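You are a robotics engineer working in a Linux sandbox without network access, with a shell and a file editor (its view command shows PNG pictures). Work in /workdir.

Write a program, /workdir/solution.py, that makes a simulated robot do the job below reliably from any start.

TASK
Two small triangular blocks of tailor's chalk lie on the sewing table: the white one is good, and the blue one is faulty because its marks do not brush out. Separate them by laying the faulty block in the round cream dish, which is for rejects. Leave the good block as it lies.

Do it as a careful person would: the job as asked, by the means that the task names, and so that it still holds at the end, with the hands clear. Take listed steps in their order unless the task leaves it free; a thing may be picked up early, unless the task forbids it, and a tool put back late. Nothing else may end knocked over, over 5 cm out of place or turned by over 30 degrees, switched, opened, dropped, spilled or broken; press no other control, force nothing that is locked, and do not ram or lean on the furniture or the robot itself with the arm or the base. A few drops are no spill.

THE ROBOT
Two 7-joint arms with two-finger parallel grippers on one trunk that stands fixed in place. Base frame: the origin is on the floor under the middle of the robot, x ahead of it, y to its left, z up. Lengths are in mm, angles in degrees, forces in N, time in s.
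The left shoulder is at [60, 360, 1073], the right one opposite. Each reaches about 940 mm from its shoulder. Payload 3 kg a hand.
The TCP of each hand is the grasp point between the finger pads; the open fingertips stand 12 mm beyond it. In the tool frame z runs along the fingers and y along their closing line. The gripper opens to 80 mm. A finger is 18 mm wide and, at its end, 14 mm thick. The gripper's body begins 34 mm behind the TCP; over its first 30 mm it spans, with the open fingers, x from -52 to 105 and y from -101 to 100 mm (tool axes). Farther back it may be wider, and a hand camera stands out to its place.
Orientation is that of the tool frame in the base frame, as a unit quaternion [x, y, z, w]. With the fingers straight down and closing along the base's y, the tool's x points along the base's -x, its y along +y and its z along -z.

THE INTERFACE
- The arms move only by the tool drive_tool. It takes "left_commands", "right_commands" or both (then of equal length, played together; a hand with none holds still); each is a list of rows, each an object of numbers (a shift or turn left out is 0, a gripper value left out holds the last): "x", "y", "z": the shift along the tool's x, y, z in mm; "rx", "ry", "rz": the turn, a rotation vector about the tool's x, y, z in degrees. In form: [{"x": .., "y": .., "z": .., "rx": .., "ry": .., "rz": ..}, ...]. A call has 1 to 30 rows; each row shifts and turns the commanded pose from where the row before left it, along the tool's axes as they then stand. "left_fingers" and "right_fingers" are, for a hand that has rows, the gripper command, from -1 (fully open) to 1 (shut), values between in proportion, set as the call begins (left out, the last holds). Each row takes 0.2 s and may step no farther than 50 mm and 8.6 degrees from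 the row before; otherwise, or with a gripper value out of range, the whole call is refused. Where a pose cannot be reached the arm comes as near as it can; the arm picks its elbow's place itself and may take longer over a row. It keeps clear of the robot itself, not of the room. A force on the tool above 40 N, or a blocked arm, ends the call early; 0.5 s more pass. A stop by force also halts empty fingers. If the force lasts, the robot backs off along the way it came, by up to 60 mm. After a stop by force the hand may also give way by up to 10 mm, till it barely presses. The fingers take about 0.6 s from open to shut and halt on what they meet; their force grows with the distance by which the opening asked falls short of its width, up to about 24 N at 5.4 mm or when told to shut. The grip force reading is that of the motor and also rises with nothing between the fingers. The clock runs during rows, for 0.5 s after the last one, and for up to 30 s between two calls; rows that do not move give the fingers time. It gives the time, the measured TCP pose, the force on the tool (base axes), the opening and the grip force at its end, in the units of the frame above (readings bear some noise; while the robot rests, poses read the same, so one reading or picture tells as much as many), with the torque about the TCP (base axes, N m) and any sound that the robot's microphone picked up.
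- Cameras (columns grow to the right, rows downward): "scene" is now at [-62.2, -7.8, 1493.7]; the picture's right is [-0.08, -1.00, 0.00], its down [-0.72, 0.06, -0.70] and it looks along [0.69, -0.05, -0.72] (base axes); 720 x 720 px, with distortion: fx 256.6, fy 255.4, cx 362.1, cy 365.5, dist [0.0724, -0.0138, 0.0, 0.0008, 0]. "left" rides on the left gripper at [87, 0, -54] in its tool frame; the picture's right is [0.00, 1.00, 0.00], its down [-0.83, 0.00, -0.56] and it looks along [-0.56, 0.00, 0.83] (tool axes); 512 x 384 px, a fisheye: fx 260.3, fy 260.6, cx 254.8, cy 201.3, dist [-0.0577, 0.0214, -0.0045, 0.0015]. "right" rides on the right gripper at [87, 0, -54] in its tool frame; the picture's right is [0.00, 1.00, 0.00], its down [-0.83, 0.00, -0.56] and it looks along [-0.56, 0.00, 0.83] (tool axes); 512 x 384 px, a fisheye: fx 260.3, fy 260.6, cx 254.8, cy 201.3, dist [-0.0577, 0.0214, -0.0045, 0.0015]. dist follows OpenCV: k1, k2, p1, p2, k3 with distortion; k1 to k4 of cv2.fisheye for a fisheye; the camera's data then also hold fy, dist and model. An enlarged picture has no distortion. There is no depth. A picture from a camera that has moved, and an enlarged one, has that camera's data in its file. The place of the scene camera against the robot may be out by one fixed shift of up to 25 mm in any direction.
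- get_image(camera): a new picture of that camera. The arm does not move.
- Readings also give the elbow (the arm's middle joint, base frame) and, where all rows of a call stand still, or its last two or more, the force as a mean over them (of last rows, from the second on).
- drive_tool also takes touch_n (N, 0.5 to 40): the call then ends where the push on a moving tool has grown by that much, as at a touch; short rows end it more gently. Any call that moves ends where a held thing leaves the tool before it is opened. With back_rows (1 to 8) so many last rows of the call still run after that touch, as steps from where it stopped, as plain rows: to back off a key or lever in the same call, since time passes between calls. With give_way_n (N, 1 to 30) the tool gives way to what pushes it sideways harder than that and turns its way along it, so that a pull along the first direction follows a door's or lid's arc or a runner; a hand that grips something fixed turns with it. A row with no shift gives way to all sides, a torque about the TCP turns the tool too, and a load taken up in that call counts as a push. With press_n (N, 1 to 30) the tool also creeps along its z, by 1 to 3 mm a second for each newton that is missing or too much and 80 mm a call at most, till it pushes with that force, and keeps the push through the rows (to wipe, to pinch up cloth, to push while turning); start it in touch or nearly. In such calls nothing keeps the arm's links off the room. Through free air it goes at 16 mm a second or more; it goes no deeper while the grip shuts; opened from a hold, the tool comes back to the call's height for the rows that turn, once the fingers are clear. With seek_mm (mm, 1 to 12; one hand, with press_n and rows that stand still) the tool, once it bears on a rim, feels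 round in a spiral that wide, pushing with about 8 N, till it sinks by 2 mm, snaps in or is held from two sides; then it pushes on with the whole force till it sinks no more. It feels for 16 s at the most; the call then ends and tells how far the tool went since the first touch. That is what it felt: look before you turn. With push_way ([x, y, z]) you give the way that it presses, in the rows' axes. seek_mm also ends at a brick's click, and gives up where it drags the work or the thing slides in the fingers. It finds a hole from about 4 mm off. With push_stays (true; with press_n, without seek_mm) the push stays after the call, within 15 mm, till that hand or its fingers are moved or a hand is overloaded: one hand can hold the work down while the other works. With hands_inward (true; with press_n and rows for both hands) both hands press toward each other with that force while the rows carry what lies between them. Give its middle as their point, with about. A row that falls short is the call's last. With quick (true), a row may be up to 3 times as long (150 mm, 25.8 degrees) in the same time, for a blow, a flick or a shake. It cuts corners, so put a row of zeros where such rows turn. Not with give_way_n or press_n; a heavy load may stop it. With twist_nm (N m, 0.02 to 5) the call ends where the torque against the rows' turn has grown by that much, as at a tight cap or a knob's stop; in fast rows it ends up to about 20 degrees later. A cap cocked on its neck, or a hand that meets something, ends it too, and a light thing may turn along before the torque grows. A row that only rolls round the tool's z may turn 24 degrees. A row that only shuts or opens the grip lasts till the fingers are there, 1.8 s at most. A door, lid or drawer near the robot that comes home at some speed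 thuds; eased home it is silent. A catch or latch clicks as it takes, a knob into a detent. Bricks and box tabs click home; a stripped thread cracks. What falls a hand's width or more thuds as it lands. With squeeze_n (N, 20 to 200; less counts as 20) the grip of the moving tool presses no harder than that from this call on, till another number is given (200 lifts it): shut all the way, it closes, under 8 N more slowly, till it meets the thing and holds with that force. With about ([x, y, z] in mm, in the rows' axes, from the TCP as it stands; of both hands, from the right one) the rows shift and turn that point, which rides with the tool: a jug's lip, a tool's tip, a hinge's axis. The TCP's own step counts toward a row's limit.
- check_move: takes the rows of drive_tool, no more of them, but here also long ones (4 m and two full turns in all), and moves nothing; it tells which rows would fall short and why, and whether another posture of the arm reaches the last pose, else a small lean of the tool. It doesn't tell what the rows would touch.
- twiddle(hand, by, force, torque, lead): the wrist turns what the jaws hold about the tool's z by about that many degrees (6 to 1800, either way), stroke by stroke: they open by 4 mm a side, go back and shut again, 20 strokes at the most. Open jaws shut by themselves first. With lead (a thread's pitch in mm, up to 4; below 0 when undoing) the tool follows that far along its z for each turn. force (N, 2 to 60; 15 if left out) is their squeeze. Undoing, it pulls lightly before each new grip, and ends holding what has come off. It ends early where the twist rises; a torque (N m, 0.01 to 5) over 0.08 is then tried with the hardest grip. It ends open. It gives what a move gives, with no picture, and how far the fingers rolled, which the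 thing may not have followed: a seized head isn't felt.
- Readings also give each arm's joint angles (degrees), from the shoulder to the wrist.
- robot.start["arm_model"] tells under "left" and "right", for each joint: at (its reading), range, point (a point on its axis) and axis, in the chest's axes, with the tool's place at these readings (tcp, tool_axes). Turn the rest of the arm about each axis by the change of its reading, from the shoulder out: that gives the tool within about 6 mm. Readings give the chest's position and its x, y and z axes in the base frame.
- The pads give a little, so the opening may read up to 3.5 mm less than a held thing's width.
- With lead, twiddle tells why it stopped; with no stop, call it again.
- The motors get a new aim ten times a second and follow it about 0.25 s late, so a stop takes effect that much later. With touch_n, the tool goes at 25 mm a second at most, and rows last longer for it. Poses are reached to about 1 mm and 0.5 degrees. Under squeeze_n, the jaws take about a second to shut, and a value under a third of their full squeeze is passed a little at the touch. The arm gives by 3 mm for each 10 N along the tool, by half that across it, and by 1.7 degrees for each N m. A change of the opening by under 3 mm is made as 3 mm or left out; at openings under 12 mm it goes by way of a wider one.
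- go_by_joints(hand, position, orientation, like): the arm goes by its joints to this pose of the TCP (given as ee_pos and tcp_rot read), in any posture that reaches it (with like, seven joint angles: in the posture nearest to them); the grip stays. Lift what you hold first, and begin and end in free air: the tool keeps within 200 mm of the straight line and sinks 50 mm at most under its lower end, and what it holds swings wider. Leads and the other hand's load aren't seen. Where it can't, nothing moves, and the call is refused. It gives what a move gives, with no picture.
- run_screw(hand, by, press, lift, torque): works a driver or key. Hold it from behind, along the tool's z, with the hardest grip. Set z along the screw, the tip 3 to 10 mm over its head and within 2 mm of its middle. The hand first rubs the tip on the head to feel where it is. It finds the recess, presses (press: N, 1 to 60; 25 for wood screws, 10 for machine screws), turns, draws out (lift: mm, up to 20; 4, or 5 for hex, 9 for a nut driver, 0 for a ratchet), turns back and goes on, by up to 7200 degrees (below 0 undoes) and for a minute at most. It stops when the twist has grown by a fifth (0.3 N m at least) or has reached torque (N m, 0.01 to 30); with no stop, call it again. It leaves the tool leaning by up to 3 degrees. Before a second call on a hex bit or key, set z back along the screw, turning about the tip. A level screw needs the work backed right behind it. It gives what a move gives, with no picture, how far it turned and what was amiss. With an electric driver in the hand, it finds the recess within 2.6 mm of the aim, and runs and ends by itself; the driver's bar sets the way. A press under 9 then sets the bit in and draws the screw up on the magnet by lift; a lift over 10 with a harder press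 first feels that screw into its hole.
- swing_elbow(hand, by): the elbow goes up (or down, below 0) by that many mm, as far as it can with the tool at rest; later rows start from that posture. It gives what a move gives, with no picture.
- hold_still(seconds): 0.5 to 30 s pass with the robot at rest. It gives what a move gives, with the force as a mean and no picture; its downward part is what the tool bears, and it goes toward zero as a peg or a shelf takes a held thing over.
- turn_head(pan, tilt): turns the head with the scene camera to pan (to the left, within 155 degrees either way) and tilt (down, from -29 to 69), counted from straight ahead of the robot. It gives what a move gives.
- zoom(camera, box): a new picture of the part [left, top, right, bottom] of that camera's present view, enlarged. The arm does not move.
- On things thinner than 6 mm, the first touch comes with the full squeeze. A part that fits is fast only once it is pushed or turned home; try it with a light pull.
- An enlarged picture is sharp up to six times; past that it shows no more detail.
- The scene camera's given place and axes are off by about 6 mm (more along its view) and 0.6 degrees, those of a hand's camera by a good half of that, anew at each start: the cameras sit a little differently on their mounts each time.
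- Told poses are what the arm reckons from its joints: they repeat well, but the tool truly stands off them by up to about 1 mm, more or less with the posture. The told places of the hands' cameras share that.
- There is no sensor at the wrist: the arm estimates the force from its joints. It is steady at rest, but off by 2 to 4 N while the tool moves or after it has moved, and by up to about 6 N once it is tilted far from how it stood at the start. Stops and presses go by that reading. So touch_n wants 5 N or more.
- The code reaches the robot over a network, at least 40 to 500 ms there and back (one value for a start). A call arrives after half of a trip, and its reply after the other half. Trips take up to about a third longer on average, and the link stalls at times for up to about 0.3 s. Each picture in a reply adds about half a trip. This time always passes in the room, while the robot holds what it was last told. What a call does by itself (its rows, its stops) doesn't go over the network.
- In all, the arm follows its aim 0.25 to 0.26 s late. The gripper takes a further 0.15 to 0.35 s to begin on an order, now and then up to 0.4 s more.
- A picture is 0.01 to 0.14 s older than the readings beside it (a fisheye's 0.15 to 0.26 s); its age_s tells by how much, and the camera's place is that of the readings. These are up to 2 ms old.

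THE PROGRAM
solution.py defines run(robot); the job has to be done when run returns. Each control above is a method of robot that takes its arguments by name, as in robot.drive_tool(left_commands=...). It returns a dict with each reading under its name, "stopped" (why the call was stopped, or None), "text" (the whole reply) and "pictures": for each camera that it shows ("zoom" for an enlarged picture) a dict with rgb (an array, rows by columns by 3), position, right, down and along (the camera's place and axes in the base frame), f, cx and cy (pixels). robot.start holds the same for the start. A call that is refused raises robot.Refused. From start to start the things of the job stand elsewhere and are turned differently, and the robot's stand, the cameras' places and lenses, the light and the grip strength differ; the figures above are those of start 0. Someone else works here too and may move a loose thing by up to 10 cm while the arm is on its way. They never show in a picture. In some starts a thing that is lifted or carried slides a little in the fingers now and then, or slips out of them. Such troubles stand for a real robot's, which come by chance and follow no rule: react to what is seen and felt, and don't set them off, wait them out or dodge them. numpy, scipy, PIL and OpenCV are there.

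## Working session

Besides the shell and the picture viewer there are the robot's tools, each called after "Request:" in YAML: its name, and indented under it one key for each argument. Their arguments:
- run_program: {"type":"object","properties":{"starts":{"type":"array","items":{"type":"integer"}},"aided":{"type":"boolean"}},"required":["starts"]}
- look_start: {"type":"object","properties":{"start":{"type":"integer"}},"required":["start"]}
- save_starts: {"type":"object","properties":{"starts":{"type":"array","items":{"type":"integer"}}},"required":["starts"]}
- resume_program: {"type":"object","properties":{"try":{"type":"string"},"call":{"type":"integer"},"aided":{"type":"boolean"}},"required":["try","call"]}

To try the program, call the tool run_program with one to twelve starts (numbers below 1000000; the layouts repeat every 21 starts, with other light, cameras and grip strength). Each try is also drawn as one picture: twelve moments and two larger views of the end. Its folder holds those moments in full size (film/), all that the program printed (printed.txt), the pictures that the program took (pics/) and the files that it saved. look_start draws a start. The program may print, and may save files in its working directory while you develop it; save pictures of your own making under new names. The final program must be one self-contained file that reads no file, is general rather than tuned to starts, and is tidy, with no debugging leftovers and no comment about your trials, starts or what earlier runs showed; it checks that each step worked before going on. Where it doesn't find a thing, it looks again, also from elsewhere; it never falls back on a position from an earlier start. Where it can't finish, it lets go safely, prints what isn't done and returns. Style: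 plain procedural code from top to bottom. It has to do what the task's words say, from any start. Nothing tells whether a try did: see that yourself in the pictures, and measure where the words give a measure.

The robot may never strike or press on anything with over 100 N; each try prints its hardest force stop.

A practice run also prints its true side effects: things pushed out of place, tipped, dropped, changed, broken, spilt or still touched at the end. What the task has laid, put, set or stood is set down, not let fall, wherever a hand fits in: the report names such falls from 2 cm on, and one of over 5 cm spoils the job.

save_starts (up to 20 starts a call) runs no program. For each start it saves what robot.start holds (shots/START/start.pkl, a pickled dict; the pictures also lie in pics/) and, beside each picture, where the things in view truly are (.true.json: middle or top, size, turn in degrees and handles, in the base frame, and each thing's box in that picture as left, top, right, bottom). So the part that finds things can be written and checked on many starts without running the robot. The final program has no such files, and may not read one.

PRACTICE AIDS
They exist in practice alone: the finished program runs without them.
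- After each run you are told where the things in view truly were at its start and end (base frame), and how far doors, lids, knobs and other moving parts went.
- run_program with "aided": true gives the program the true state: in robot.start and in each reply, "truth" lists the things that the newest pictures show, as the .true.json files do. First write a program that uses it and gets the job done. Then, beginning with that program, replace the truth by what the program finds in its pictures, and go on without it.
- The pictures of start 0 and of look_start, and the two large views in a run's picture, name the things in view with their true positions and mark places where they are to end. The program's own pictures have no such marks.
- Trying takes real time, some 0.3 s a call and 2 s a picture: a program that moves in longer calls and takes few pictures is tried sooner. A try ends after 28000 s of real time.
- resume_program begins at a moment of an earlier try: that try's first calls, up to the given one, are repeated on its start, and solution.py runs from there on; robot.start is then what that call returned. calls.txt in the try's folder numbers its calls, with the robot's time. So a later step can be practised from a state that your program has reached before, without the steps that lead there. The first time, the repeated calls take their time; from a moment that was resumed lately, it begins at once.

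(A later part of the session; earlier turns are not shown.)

View /workdir/dev/g0.png

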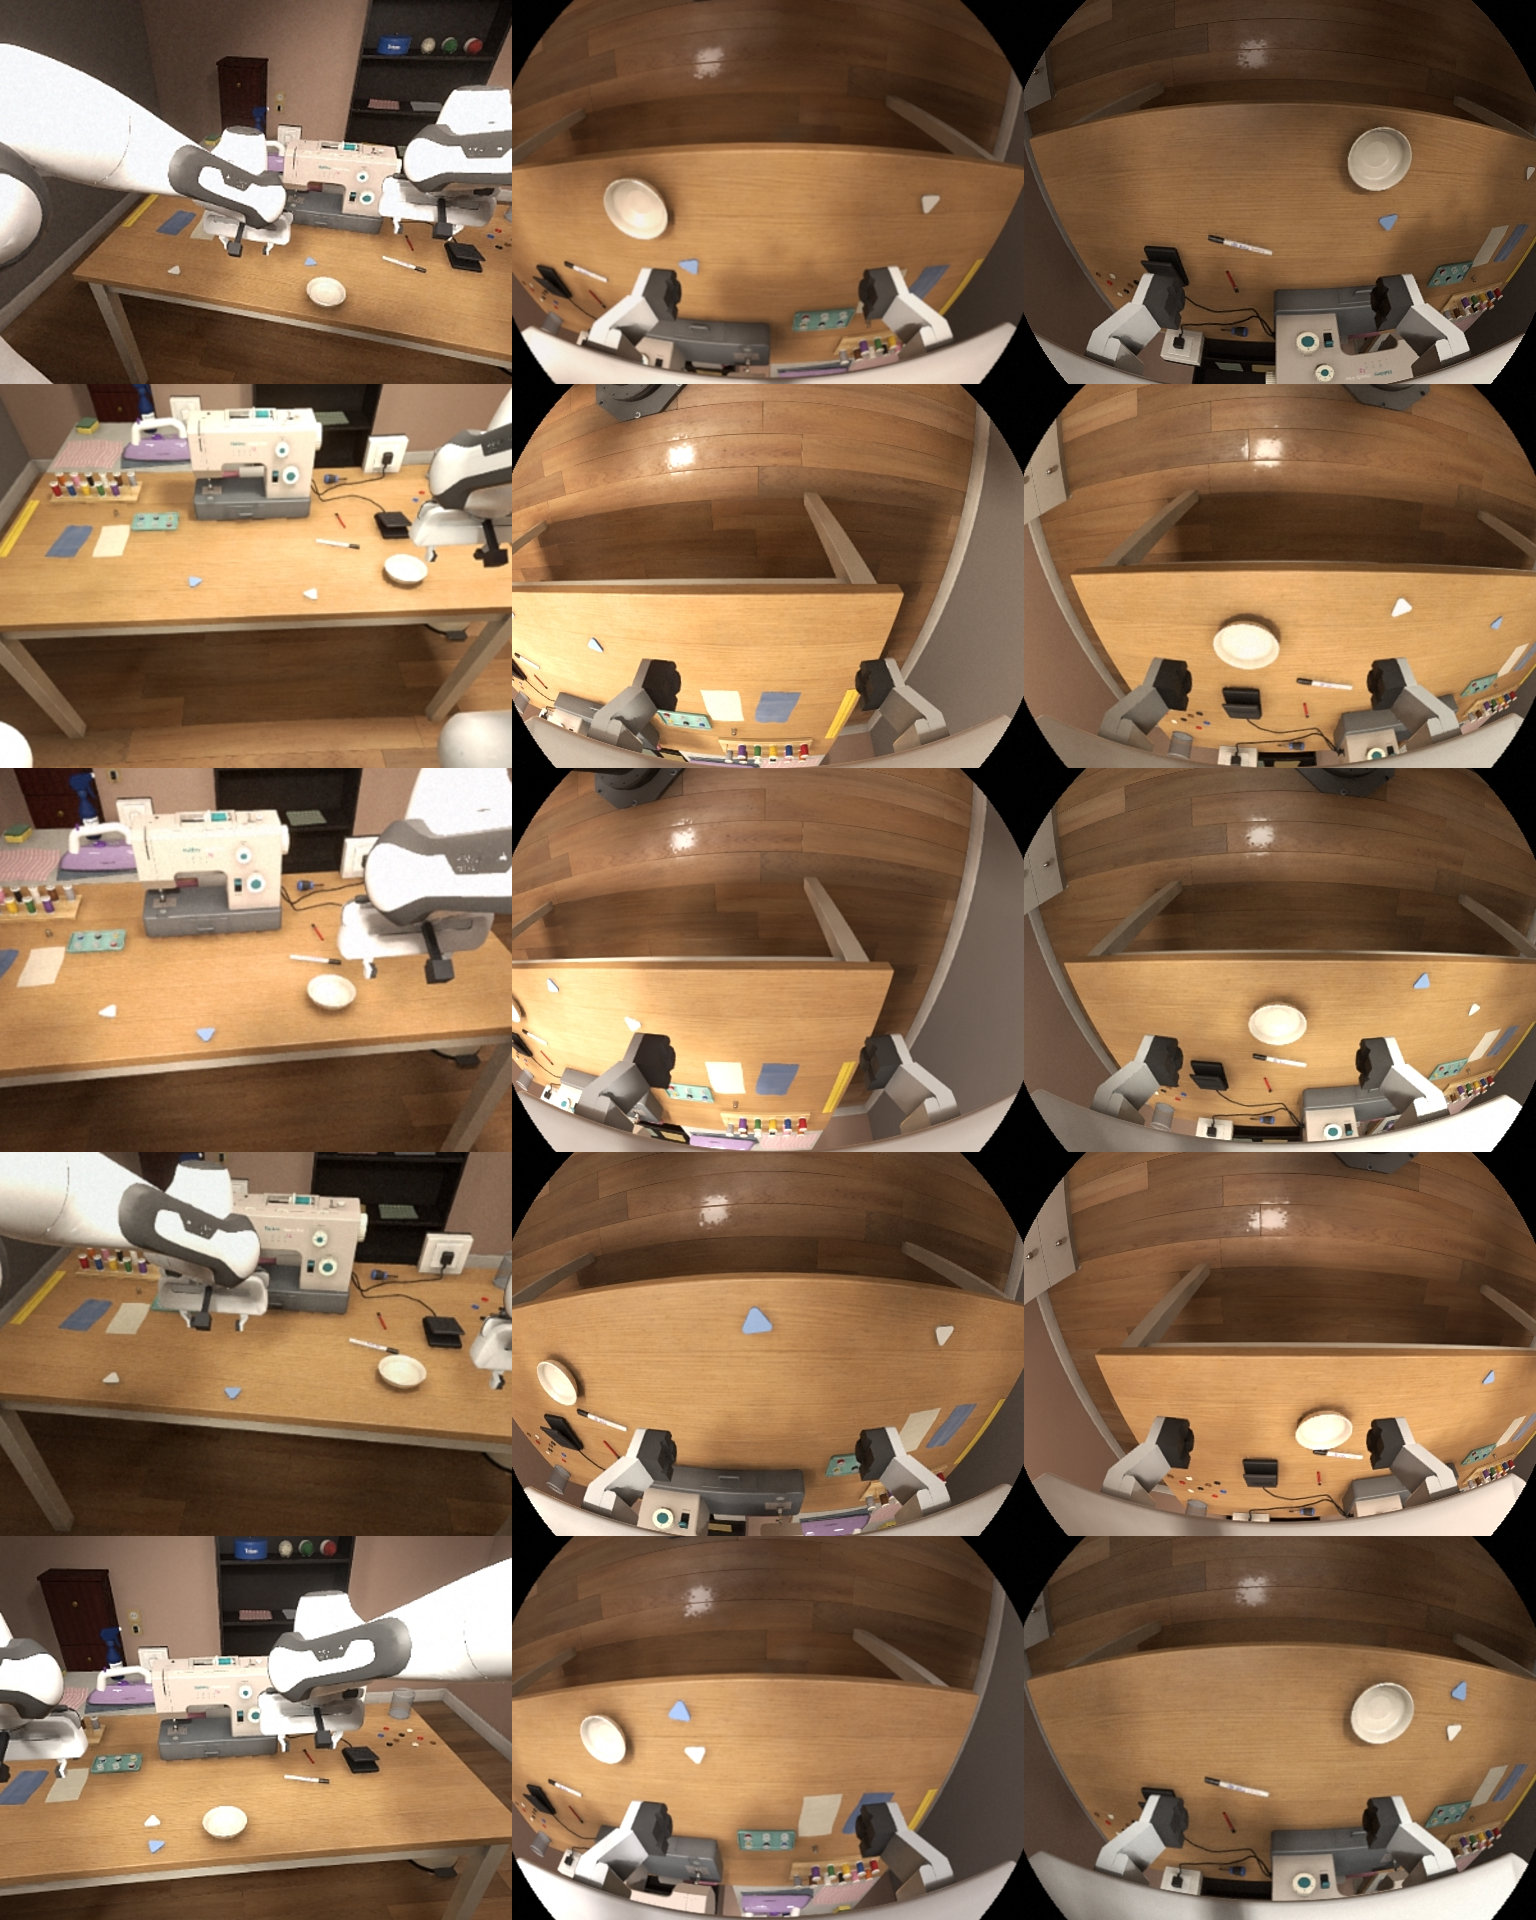

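View /workdir/dev/g1.png

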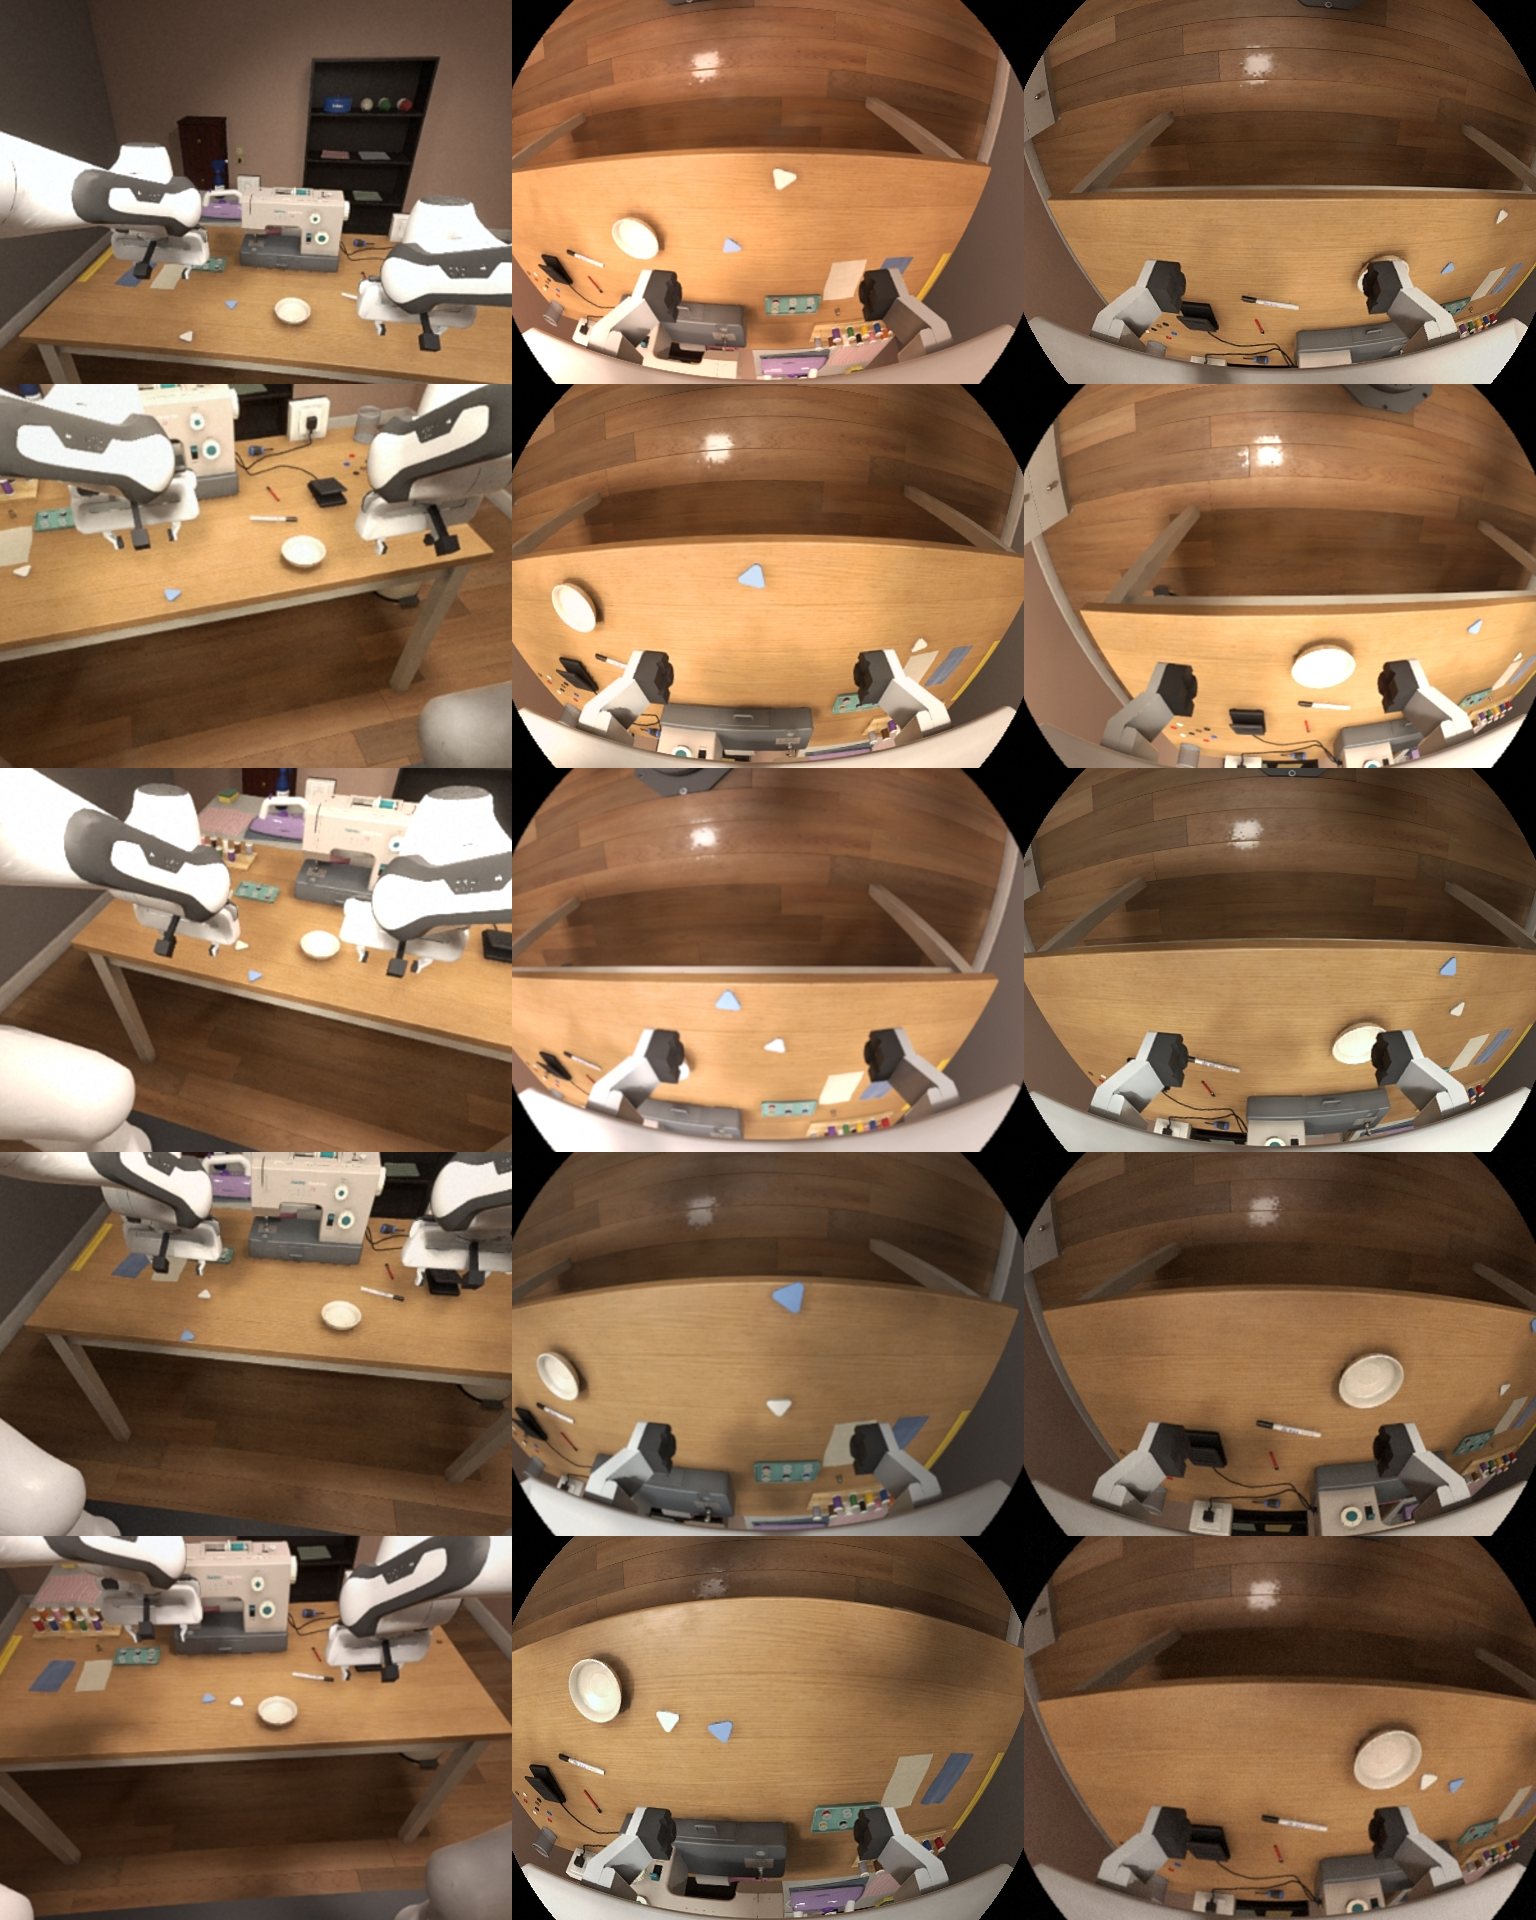

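View /workdir/dev/g2.png

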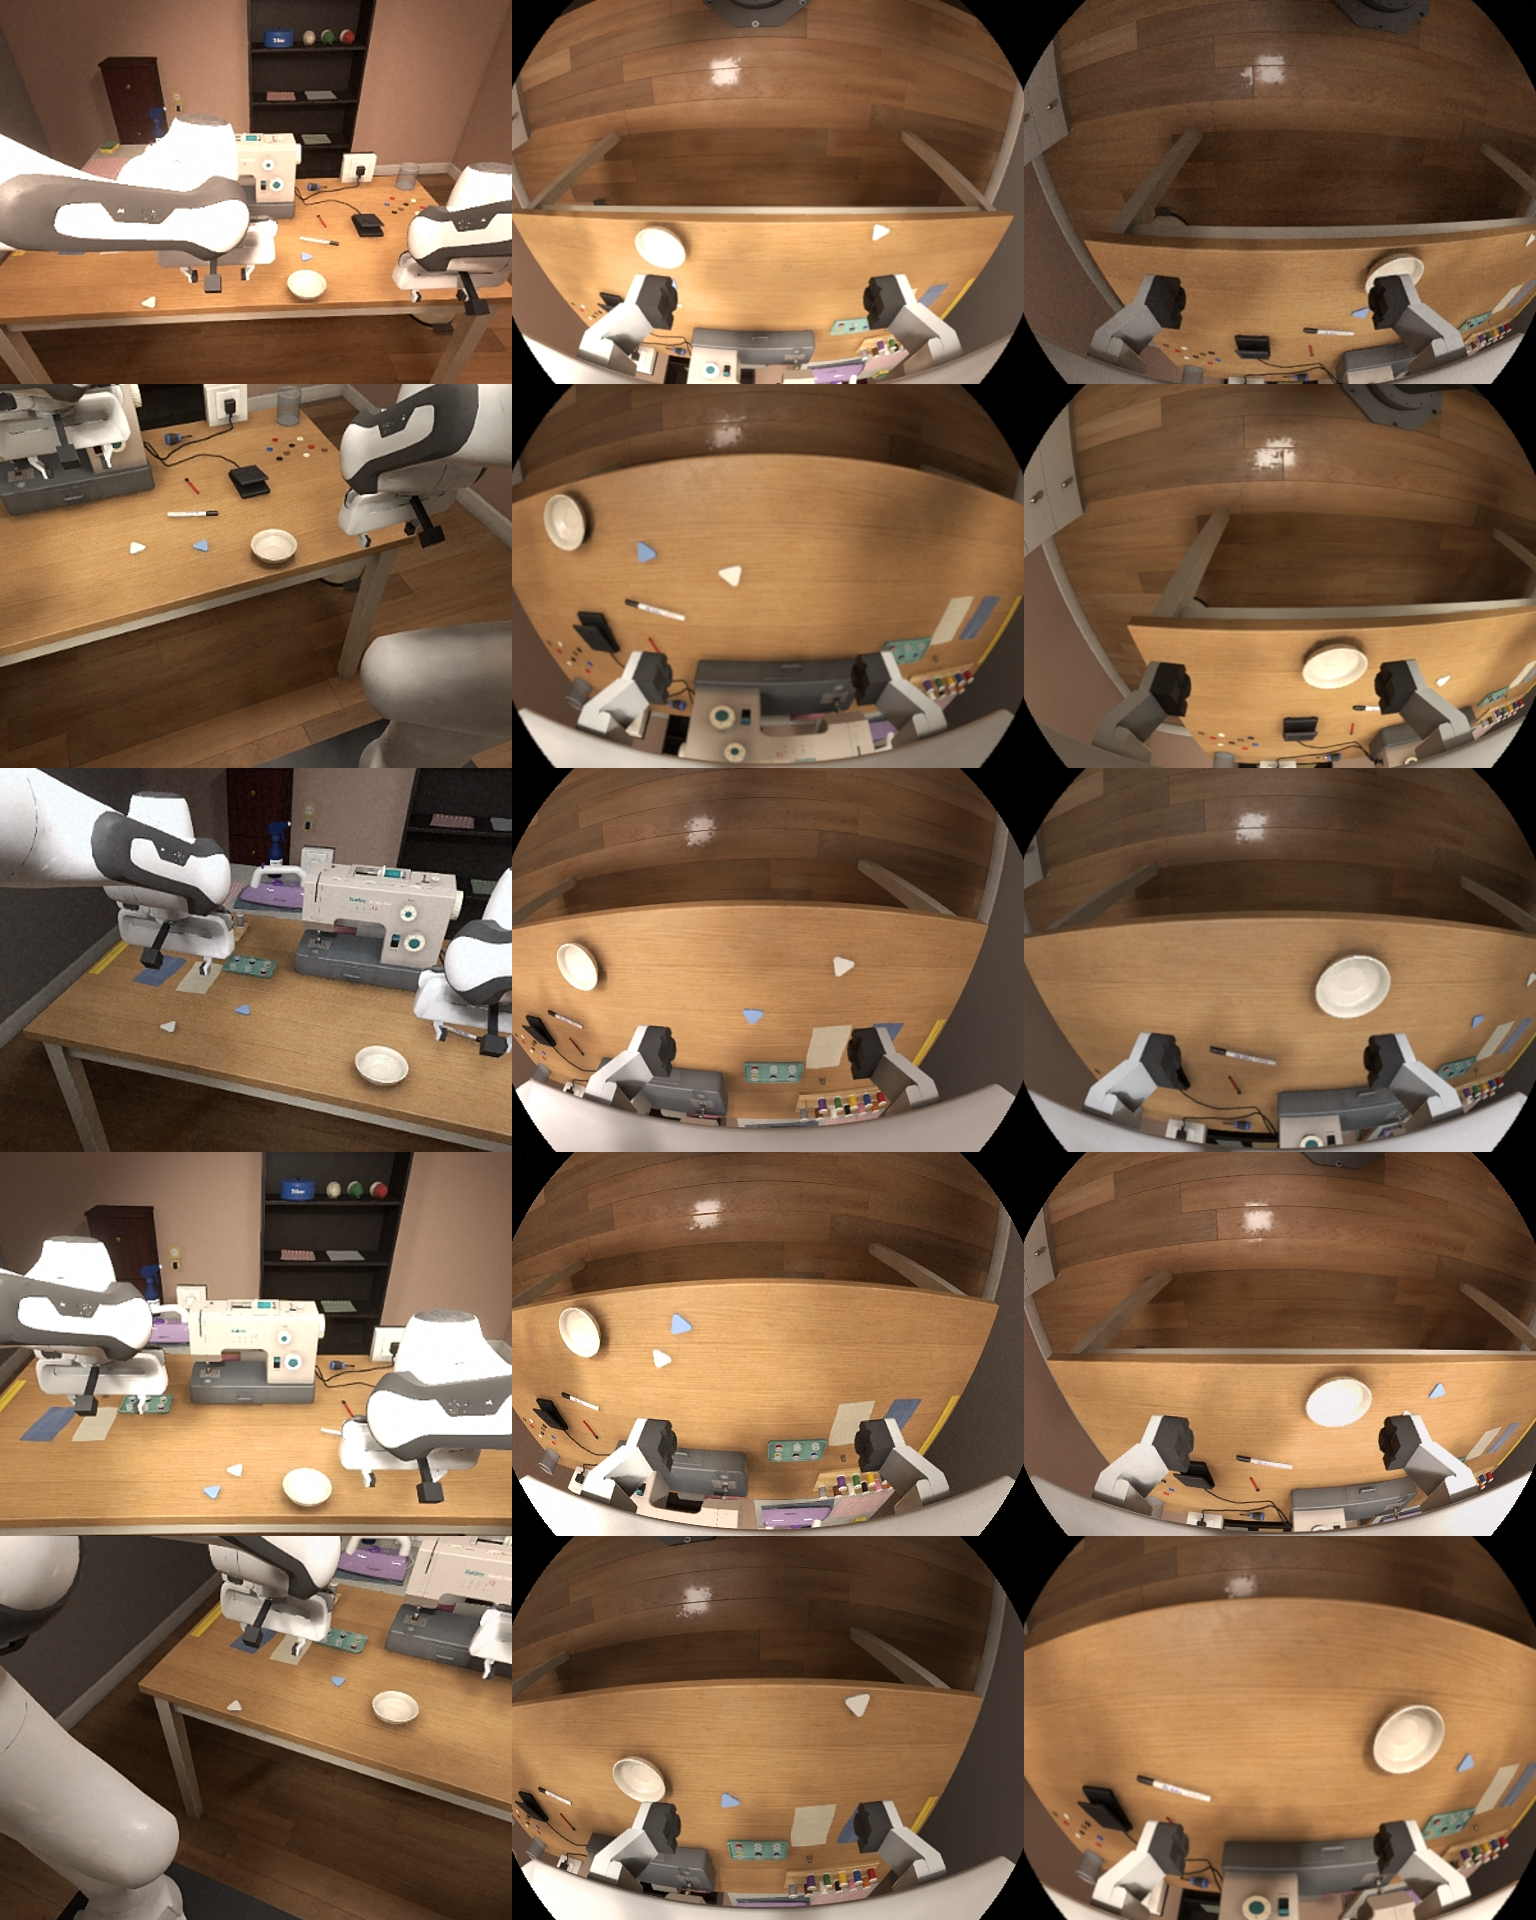

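```bash
cd /workdir; cat > solution.py <<'E'
import numpy as np, pickle
from scipy.spatial.transform import Rotation as R

def rows_to(st, hand, pos, rot, step=40, turn=8):
    p0=np.array(st[hand+'_ee_pos']); r0=R.from_quat(st[hand+'_tcp_rot'])
    rv=(r0.inv()*rot).as_rotvec()
    n=int(max(1,np.ceil(np.linalg.norm(pos-p0)/step),np.ceil(np.degrees(np.linalg.norm(rv))/turn)))
    rows=[]
    for i in range(n):
        r=r0*R.from_rotvec(rv*i/n)
        d=r.inv().apply((pos-p0)/n); w=np.degrees(rv/n)
        rows.append(dict(zip(['x','y','z','rx','ry','rz'],map(float,[*d,*w]))))
    return rows

def run(robot):
    st=robot.start
    print(st['truth'])
    ch=[t for t in st['truth'] if t['name']=='tailor chalk'][0] if isinstance(st['truth'],list) else None
    di=[t for t in st['truth'] if t['name']=='button dish'][0]
    c=np.array(ch['centre']); d=np.array(di['centre'])
    down=R.from_quat([0,1,0,0])
    out=[]
    for p in [c+[0,0,150],c+[0,0,70],c+[0,0,30],c+[0,0,100],d+[0,0,130],d+[0,0,70],d+[0,0,150]]:
        st=robot.drive_tool(left_commands=rows_to(st,'left',p,down))
        print(st['text'], list(st['pictures']), [k for k in st])
        g=robot.get_image(camera='left')
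        print(g['text'],[k for k in g])
        out.append(g)
        if p[2]<830:
            out.append(robot.zoom(camera='left',box=[156,130,356,330]))
            print(out[-1]['text'])
    for f in [0,0.5,1,-1]:
        st=robot.drive_tool(left_commands=[{}],left_fingers=f)
        print(st['text'])
        out.append(robot.get_image(camera='left'))
    print(robot.check_move(left_commands=[{'y':-600}]))
    print(robot.check_move(left_commands=[{'y':-30}]))
    print(robot.check_move(left_commands=[{'rz':90},{'rz':90},{'rz':90}]))
    pickle.dump(out,open('out.pkl','wb'))
E
```

```text
(no output)
```

Request:
run_program:
  starts: [0]
  aided: true

```text
start 0: the program ran to its end; ended at 26 s after 27 calls; force stops 0; side effects: none; picture: runs/003_start0/film.png
truly, at the start (base frame, mm): tailor chalk middle [738.0, 92.0, 753.0], turned -41.0 degrees; button dish middle [702.0, -117.0, 767.0], turned -16.0 degrees; tailor chalk middle [855.0, -9.0, 753.0], turned -113.0 degrees
truly, at the end (base frame, mm): tailor chalk middle [738.0, 92.0, 753.0], turned -41.0 degrees; button dish middle [702.0, -117.0, 767.0], turned -16.0 degrees; tailor chalk middle [855.0, -9.0, 753.0], turned -113.0 degrees; felt pen middle [932.0, -309.0, 756.0], turned -18.0 degrees; pen cap middle [914.0, -367.0, 757.0], turned -18.0 degrees; reverse lever middle [1095.0, -124.0, 910.0], slid to -0.0 (shut 0.0, open 20.0); stitch selector dial middle [1093.0, -172.0, 904.0], turned to 60.0 degrees (shut 0.0, open 180.0)
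truly, parts that move: bobbin cover slides from 0 (shut) to 32 (open) mm: 0 at the start, 0 to 0 on the way, 0 at the end; reverse lever slides from 0 (shut) to 20 (open) mm: -0 at the start, -0 to -0 on the way, -0 at the end; accessory drawer slides from 0 (shut) to 95 (open) mm: 0 at the start, 0 to 0 on the way, 0 at the end; presser foot slides from 0 (shut) to 9 (open) mm: 8 at the start, 8 to 8 on the way, 8 at the end; stitch length dial turns from 0 (shut) to 200 (open) degrees: 100 at the start, 100 to 100 on the way, 100 at the end; stitch selector dial turns from 0 (shut) to 180 (open) degrees: 60 at the start, 60 to 60 on the way, 60 at the end
yaw': -18.0, 'tilt': 90, 'foot_top_z': [749.0, 763.0]}, {'name': 'pen cap', 'centre': [914.0, -367.0, 757.0], 'size': [13.0, 14.0, 34.0], 'yaw': -18.0, 'tilt': 90, 'foot_top_z': [749.0, 765.0]}, {'name': 'reverse lever', 'centre': [1095.0, -124.0, 910.0], 'moves': 'slides', 'axis': [0.0, 0.0, -1.0], 'now': -0.0, 'shut_open': [0.0, 20.0]}, {'name': 'stitch selector dial', 'centre': [1093.0, -172.0, 904.0], 'handles': [[1092.0, -172.0, 904.0]], 'moves': 'turns', 'axis': [1.0, 0.0, 0.0], 'pivot': [1100.0, -172.0, 904.0], 'now': 60.0, 'shut_open': [0.0, 180.0]}, {'name': 'stitch length dial', 'centre': [1094.0, -141.0, 984.0], 'handles': [[1092.0, -141.0, 984.0]], 'moves': 'turns', 'axis': [1.0, 0.0, 0.0], 'pivot': [1100.0, -141.0, 984.0], 'now': 100.0, 'shut_open': [0.0, 200.0]}], 'pictures': {}}
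{'stopped': None, 'text': 'left hand would fall short: row 3 (row 3: joint 7 at its end (1 is at the shoulder); short by 2.0 mm and 9.0 degrees; another posture of the arm reaches the last pose)', 'left hand would fall short': 'row 3 (row 3: joint 7 at its end (1 is at the shoulder); short by 2.0 mm and 9.0 degrees; another posture of the arm reaches the last pose)', 'truth': [{'name': 'tailor chalk', 'centre': [738.0, 92.0, 753.0], 'size': [42.0, 39.0, 7.0], 'yaw': -41.0, 'tilt': 0, 'foot_top_z': [750.0, 757.0]}, {'name': 'button dish', 'centre': [702.0, -117.0, 767.0], 'size': [116.0, 113.0, 34.0], 'yaw': -16.0, 'tilt': 0, 'foot_top_z': [750.0, 784.0]}, {'name': 'tailor chalk', 'centre': [855.0, -9.0, 753.0], 'size': [42.0, 39.0, 7.0], 'yaw': -113.0, 'tilt': 0, 'foot_top_z': [750.0, 757.0]}, {'name': 'felt pen', 'centre': [932.0, -309.0, 756.0], 'size': [11.0, 11.0, 122.0], 'yaw': -18.0, 'tilt': 90, 'foot_top_z': [749.0, 763.0]}, {'name': 'pen cap', 'centre': [914.0, -367.0, 757.0], 'size': [13.0, 14.0, 34.0], 'yaw': -18.0, 'tilt': 90, 'foot_top_z': [749.0, 765.0]}, {'name': 'reverse lever', 'centre': [1095.0, -124.0, 910.0], 'moves': 'slides', 'axis': [0.0, 0.0, -1.0], 'now': -0.0, 'shut_open': [0.0, 20.0]}, {'name': 'stitch selector dial', 'centre': [1093.0, -172.0, 904.0], 'handles': [[1092.0, -172.0, 904.0]], 'moves': 'turns', 'axis': [1.0, 0.0, 0.0], 'pivot': [1100.0, -172.0, 904.0], 'now': 60.0, 'shut_open': [0.0, 180.0]}, {'name': 'stitch length dial', 'centre': [1094.0, -141.0, 984.0], 'handles': [[1092.0, -141.0, 984.0]], 'moves': 'turns', 'axis': [1.0, 0.0, 0.0], 'pivot': [1100.0, -141.0, 984.0], 'now': 100.0, 'shut_open': [0.0, 200.0]}], 'pictures': {}}
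```

```bash
cd /workdir; ls runs/003_start0 runs/003_start0/pics; cat runs/003_start0/calls.txt | cut -c1-150| head -12; sed -n 2,30p runs/003_start0/printed.txt | cut -c1-600; grep -E "left_opening|left_gripper_force|left_wrist_force" runs/003_start0/printed.txt | cut -c1-60 | grep -v pan | tail -15; tail -3 runs/003_start0/printed.txt | cut -c1-400
python3 - <<'E'
import pickle
from PIL import Image
o=pickle.load(open('/workdir/runs/003_start0/out.pkl','rb'))
im=Image.new('RGB',(1536,384*5))
for i,g in enumerate(o):
    p=list(g['pictures'].values())[0]
    print(list(g['pictures']),p['rgb'].shape,p['f'],p.get('model'))
    im.paste(Image.fromarray(p['rgb']).resize((512,384)) if p['rgb'].shape[0]==384 else Image.fromarray(p['rgb']).resize((384,384)),(i%3*512,i//3*384))
im.save('/workdir/dev/a.png')
E
```

```text
runs/003_start0:
calls.txt
film
film.png
out.pkl
pics
printed.txt
solution.py

runs/003_start0/pics:
000_left.json
000_left.png
000_right.json
000_right.png
000_scene.json
000_scene.png
002_left.json
002_left.png
004_left.json
004_left.png
005_zoom.json
005_zoom.png
008_left.json
008_left.png
009_zoom.json
009_zoom.png
011_left.json
011_left.png
014_left.json
014_left.png
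016_left.json
016_left.png
018_left.json
018_left.png
021_left.json
021_left.png
023_left.json
023_left.png
025_left.json
025_left.png
028_left.json
028_left.png
1 2.1 s drive_tool
2 2.5 s get_image
3 3.9 s drive_tool
4 4.3 s get_image
5 4.9 s zoom
6 6.3 s drive_tool
7 6.7 s get_image
8 7.3 s zoom
9 8.7 s drive_tool
10 9.1 s get_image
11 11.5 s drive_tool
12 11.8 s get_image
t: 2.1
left_ee_pos: [737.3, 92.0, 902.9]
left_tcp_rot: [0.0, 1.0, 0.0, -0.001]
left_wrist_force: [-0.7, -1.4, -1.0]
left_wrist_torque: [0.01, -0.16, -0.09]
left_opening: 80.1
left_gripper_force: 0.1
left_joint angles: [18.2, 42.5, 4.4, 80.7, -3.6, 57.1, 23.4]
left_elbow: [318.0, 267.9, 1250.9]
right_ee_pos: [506.5, -295.7, 1064.8]
right_tcp_rot: [0.0, 1.0, 0.0, 0.0]
right_wrist_force: [0.4, -1.2, -0.8]
right_wrist_torque: [0.25, 0.08, -0.08]
right_opening: 80.1
right_gripper_force: 0.0
right_joint angles: [3.2, -16.2, 4.8, 137.2, 1.5, 58.9, 7.0]
right_elbow: [51.0, -354.0, 1399.0]
left joints allow a turn about the tool's z of: [250.0, -110.0]
chest position: [0.1, 0.1, 1073.1]
chest axes: [[1.0, -0.0001, -0.0001], [0.0001, 1.0, 0.0], [0.0001, 0.0, 1.0]]
head pan, tilt: [-4.4, 45.9] [] ['stopped', 'text', 't', 'left_ee_pos', 'left_tcp_rot', 'left_wrist_force', 'left_wrist_torque', 'left_opening', 'left_gripper_force', 'left_joint angles', 'left_elbow', 'right_ee_pos', 'right_tcp_rot', 'right_wrist_force', 'right_wrist_torque', 'right_opening', 'right_gripper_force', 'right_joint angles', 'right_elbow', "left joints allow a turn about the tool's z of", 'chest position', 'chest axes', 'head pan, tilt', 'truth', 'pictures']
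taken ['stopped', 'text', 'taken', 'truth', 'pictures']
t: 3.9
left_ee_pos: [739.4, 91.6, 823.6]
left_tcp_rot: [0.0, 1.0, 0.0, 0.0]
left_wrist_force: [-1.3, -2.8, 0.3]
left_wrist_torque: [0.11, -0.07, -0.01]
left_opening: 80.1
left_gripper_force: 0.0
left_wrist_force: [-0.2, -1.0, -1.3]
left_opening: 80.1
left_gripper_force: 0.1
left_wrist_force: [-0.5, -0.4, -0.8]
left_opening: 40.0
left_gripper_force: 0.1
left_wrist_force: [-0.6, -0.5, -0.9]
left_opening: 20.0
left_gripper_force: 0.1
left_wrist_force: [-0.7, -0.5, -0.8]
left_opening: 0.0
left_gripper_force: 19.0
left_wrist_force: [-0.5, -0.6, -0.9]
left_opening: 79.8
left_gripper_force: 0.1
{'stopped': None, 'text': 'left hand would fall short: row 1 (row 1: the arm is stretched; short by 588.0 mm and 0.0 degrees; no clear posture reaches the last pose from here)', 'left hand would fall short': 'row 1 (row 1: the arm is stretched; short by 588.0 mm and 0.0 degrees; no clear posture reaches the last pose from here)', 'truth': [{'name': 'tailor chalk', 'centre': [738.0, 92.0, 753.0], '
{'stopped': None, 'text': 'left hand would fall short: row 1 (row 1: the arm is stretched; short by 18.0 mm and 0.0 degrees; no clear posture reaches the last pose from here; it does with the tool turned by [0.0, -30.0, 0.0] degrees about the base axes)', 'left hand would fall short': 'row 1 (row 1: the arm is stretched; short by 18.0 mm and 0.0 degrees; no clear posture reaches the last pose from
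{'stopped': None, 'text': 'left hand would fall short: row 3 (row 3: joint 7 at its end (1 is at the shoulder); short by 2.0 mm and 9.0 degrees; another posture of the arm reaches the last pose)', 'left hand would fall short': 'row 3 (row 3: joint 7 at its end (1 is at the shoulder); short by 2.0 mm and 9.0 degrees; another posture of the arm reaches the last pose)', 'truth': [{'name': 'tailor cha
['left'] (384, 512, 3) 260.3 fisheye
['left'] (384, 512, 3) 260.3 fisheye
['zoom'] (512, 512, 3) 561.5 None
['left'] (384, 512, 3) 260.3 fisheye
['zoom'] (512, 512, 3) 561.5 None
['left'] (384, 512, 3) 260.3 fisheye
['left'] (384, 512, 3) 260.3 fisheye
['left'] (384, 512, 3) 260.3 fisheye
['left'] (384, 512, 3) 260.3 fisheye
['left'] (384, 512, 3) 260.3 fisheye
['left'] (384, 512, 3) 260.3 fisheye
['left'] (384, 512, 3) 260.3 fisheye
['left'] (384, 512, 3) 260.3 fisheye
```

View /workdir/dev/a.png

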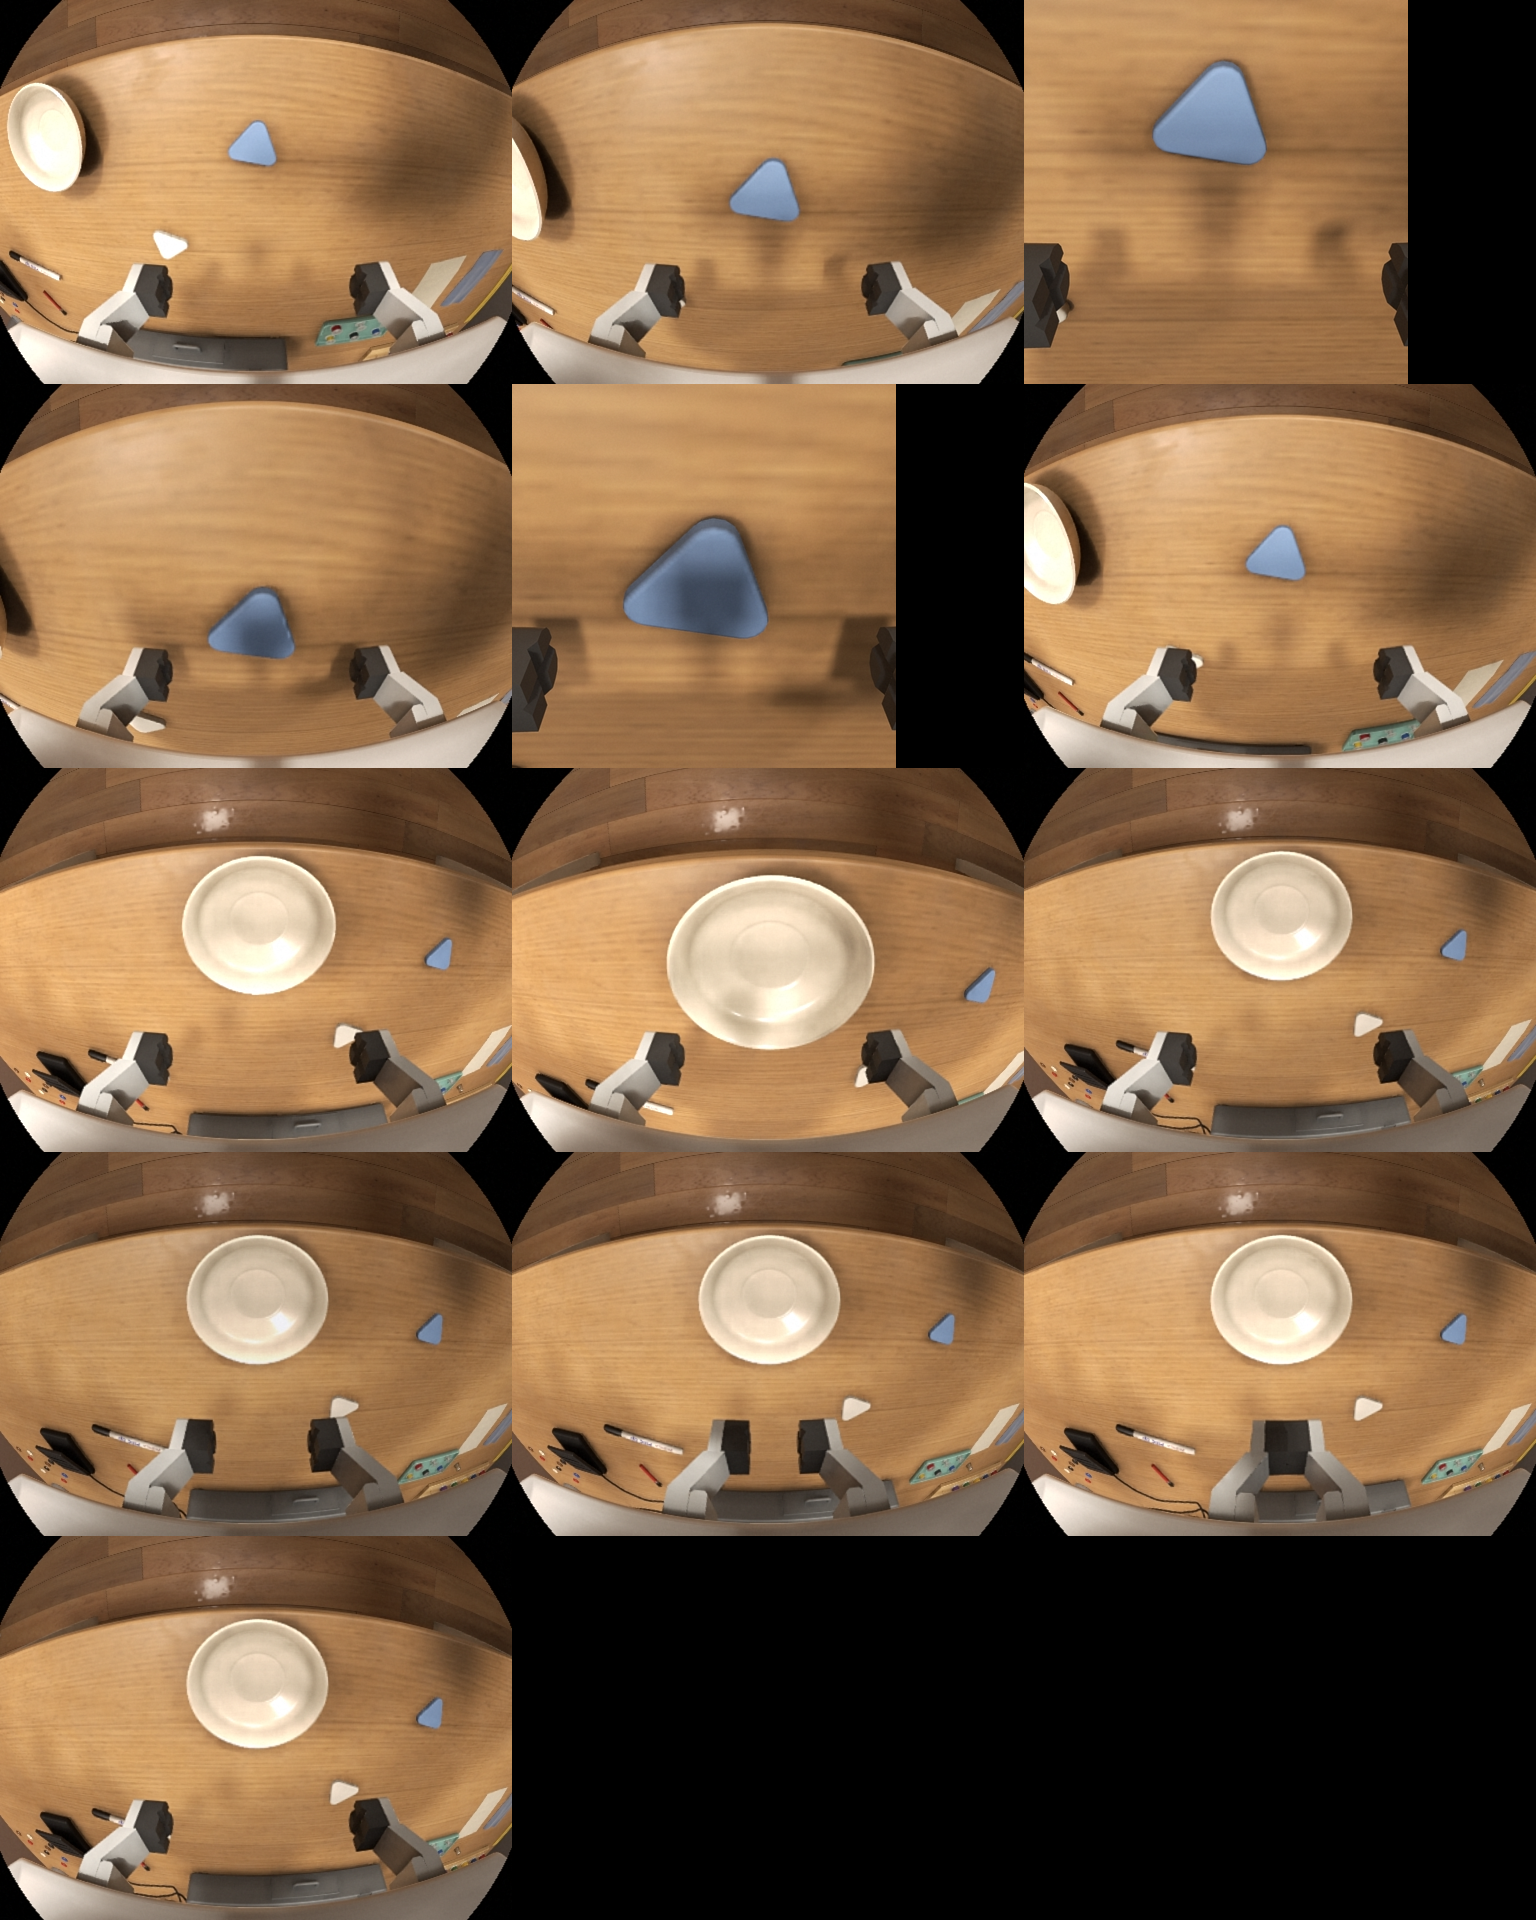

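```bash
cd /workdir; cat > dev/geo.py <<'E'
import numpy as np, cv2
def project(pic, pts):
    rel = np.asarray(pts, float) - pic["position"]
    x, y, z = rel @ pic["right"], rel @ pic["down"], rel @ pic["along"]
    r = np.hypot(x, y) + 1e-9
    angle = np.arctan2(r, z)
    k = pic.get("dist")
    if pic.get("model") == "fisheye":
        a2 = angle**2
        s = angle*(1+a2*(k[0]+a2*(k[1]+a2*(k[2]+a2*k[3]))))
    else:
        s = np.tan(np.minimum(angle,1.15))
        if k is not None: s = s*(1+k[0]*s**2+k[1]*s**4)
    return np.stack([pic["cx"]+pic["f"]*s*x/r, pic["cy"]+pic.get("fy",pic["f"])*s*y/r],-1)
def top(pic,c,half,z,res):
    g=np.arange(-half,half+1e-6,res)
    X,Y=np.meshgrid(c[0]+g,c[1]+g)
    uv=project(pic,np.dstack([X,Y,np.full_like(X,z)])).astype(np.float32)
    return cv2.remap(pic['rgb'],uv,None,cv2.INTER_LINEAR)
E
cat > dev/m1.py <<'E'
import pickle,sys; sys.path.insert(0,'dev')
from geo import *
from PIL import Image
o=pickle.load(open('runs/003_start0/out.pkl','rb'))
P=[list(g['pictures'].values())[0] for g in o]
im=Image.new('RGB',(1600,1120))
a=top(P[0],(738,92),40,757,.2); b=top(P[2],(738,92),40,757,.2); c=top(P[8],(702,-117),80,784,.4); d=top(P[7],(702,-117),80,784,.4)
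for i,x in enumerate([a,b,c,d]):
    x=x.copy(); x[::50,::3]=0; x[::3,::50]=0
    im.paste(Image.fromarray(x),(400*i,0))
for x in [a,b]:
    m=(x[...,2].astype(int)>x[...,0])&(x[...,2]>140)
    p=np.argwhere(m)[:,::-1]*.2-40
    w=[np.ptp(p@[np.cos(t),np.sin(t)]) for t in np.radians(np.arange(0,180,5))]
    z=(p-p.mean(0))@[1,1j]
    print(p.mean(0),m.sum()*.04,np.round(w,1),np.degrees(np.angle((z**3).sum()))/3,abs((z**3).sum())/(abs(z)**3).sum())
for i in range(6):
    s=pickle.load(open(f'shots/{i*3}/start.pkl','rb'));h=['left','right'][i%2]
    p=s['pictures'][h]
    x=cv2.resize(p['rgb'][245:325,122:388],None,fx=3,fy=3,interpolation=cv2.INTER_CUBIC)
    tcp=np.array(s[h+'_ee_pos'])
    print(p['position']-tcp,p['f'],p['cx'],p['cy'],p['along'])
    for sy in (-1,1):
        for q in [(9,40,12),(9,54,12),(-9,40,12),(9,40,-9)]:
            u=project(p,tcp+[-q[0],q[1]*sy,-q[2]]); cv2.circle(x,tuple(np.int32((u+.5-[122,245])*3)),2,(255,0,0),-1)
    im.paste(Image.fromarray(x),(800*(i%2),400+240*(i//2)))
im.save('dev/a.png')
E
python3 dev/m1.py
```

```text
[-7.83965407 -0.65455922] 1003.6800000000001 [39.  39.8 40.3 40.5 40.5 40.4 40.  39.4 38.7 37.6 37.3 38.1 38.9 39.5
 39.8 40.  40.  39.8 39.4 38.8 38.  37.1 36.5 37.5 38.4 39.2 39.7 39.9
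 40.2 40.2 39.8 39.3 38.5 37.7 37.2 38.2] 48.832739433635076 0.49554386706542247
[-9.0272521  -0.01839496] 952.0 [38.2 39.  39.5 39.7 39.8 39.6 39.3 38.7 38.  37.1 36.2 37.1 37.9 38.5
 38.9 39.1 39.2 38.9 38.4 38.  37.4 36.4 36.  37.  37.9 38.7 39.1 39.3
 39.4 39.3 39.1 38.5 37.7 36.8 36.1 37.3] 49.184640732147415 0.5106702581925295
[-87.5   0.4  52.6] 260.3 254.8 201.3 [ 5.622e-01  1.000e-04 -8.270e-01]
[-86.9  -1.1  54.5] 260.3 254.8 201.3 [ 5.634e-01 -3.000e-04 -8.263e-01]
[-87.5   0.7  52.1] 260.3 254.8 201.3 [ 0.563  -0.0016 -0.8264]
[-86.5   0.8  54.8] 260.3 254.8 201.3 [ 5.633e-01 -7.000e-04 -8.263e-01]
[-88.   -0.7  52.1] 260.3 254.8 201.3 [ 5.623e-01 -3.000e-04 -8.270e-01]
[-87.   -0.5  54.4] 260.3 254.8 201.3 [ 0.5621 -0.0009 -0.8271]
```

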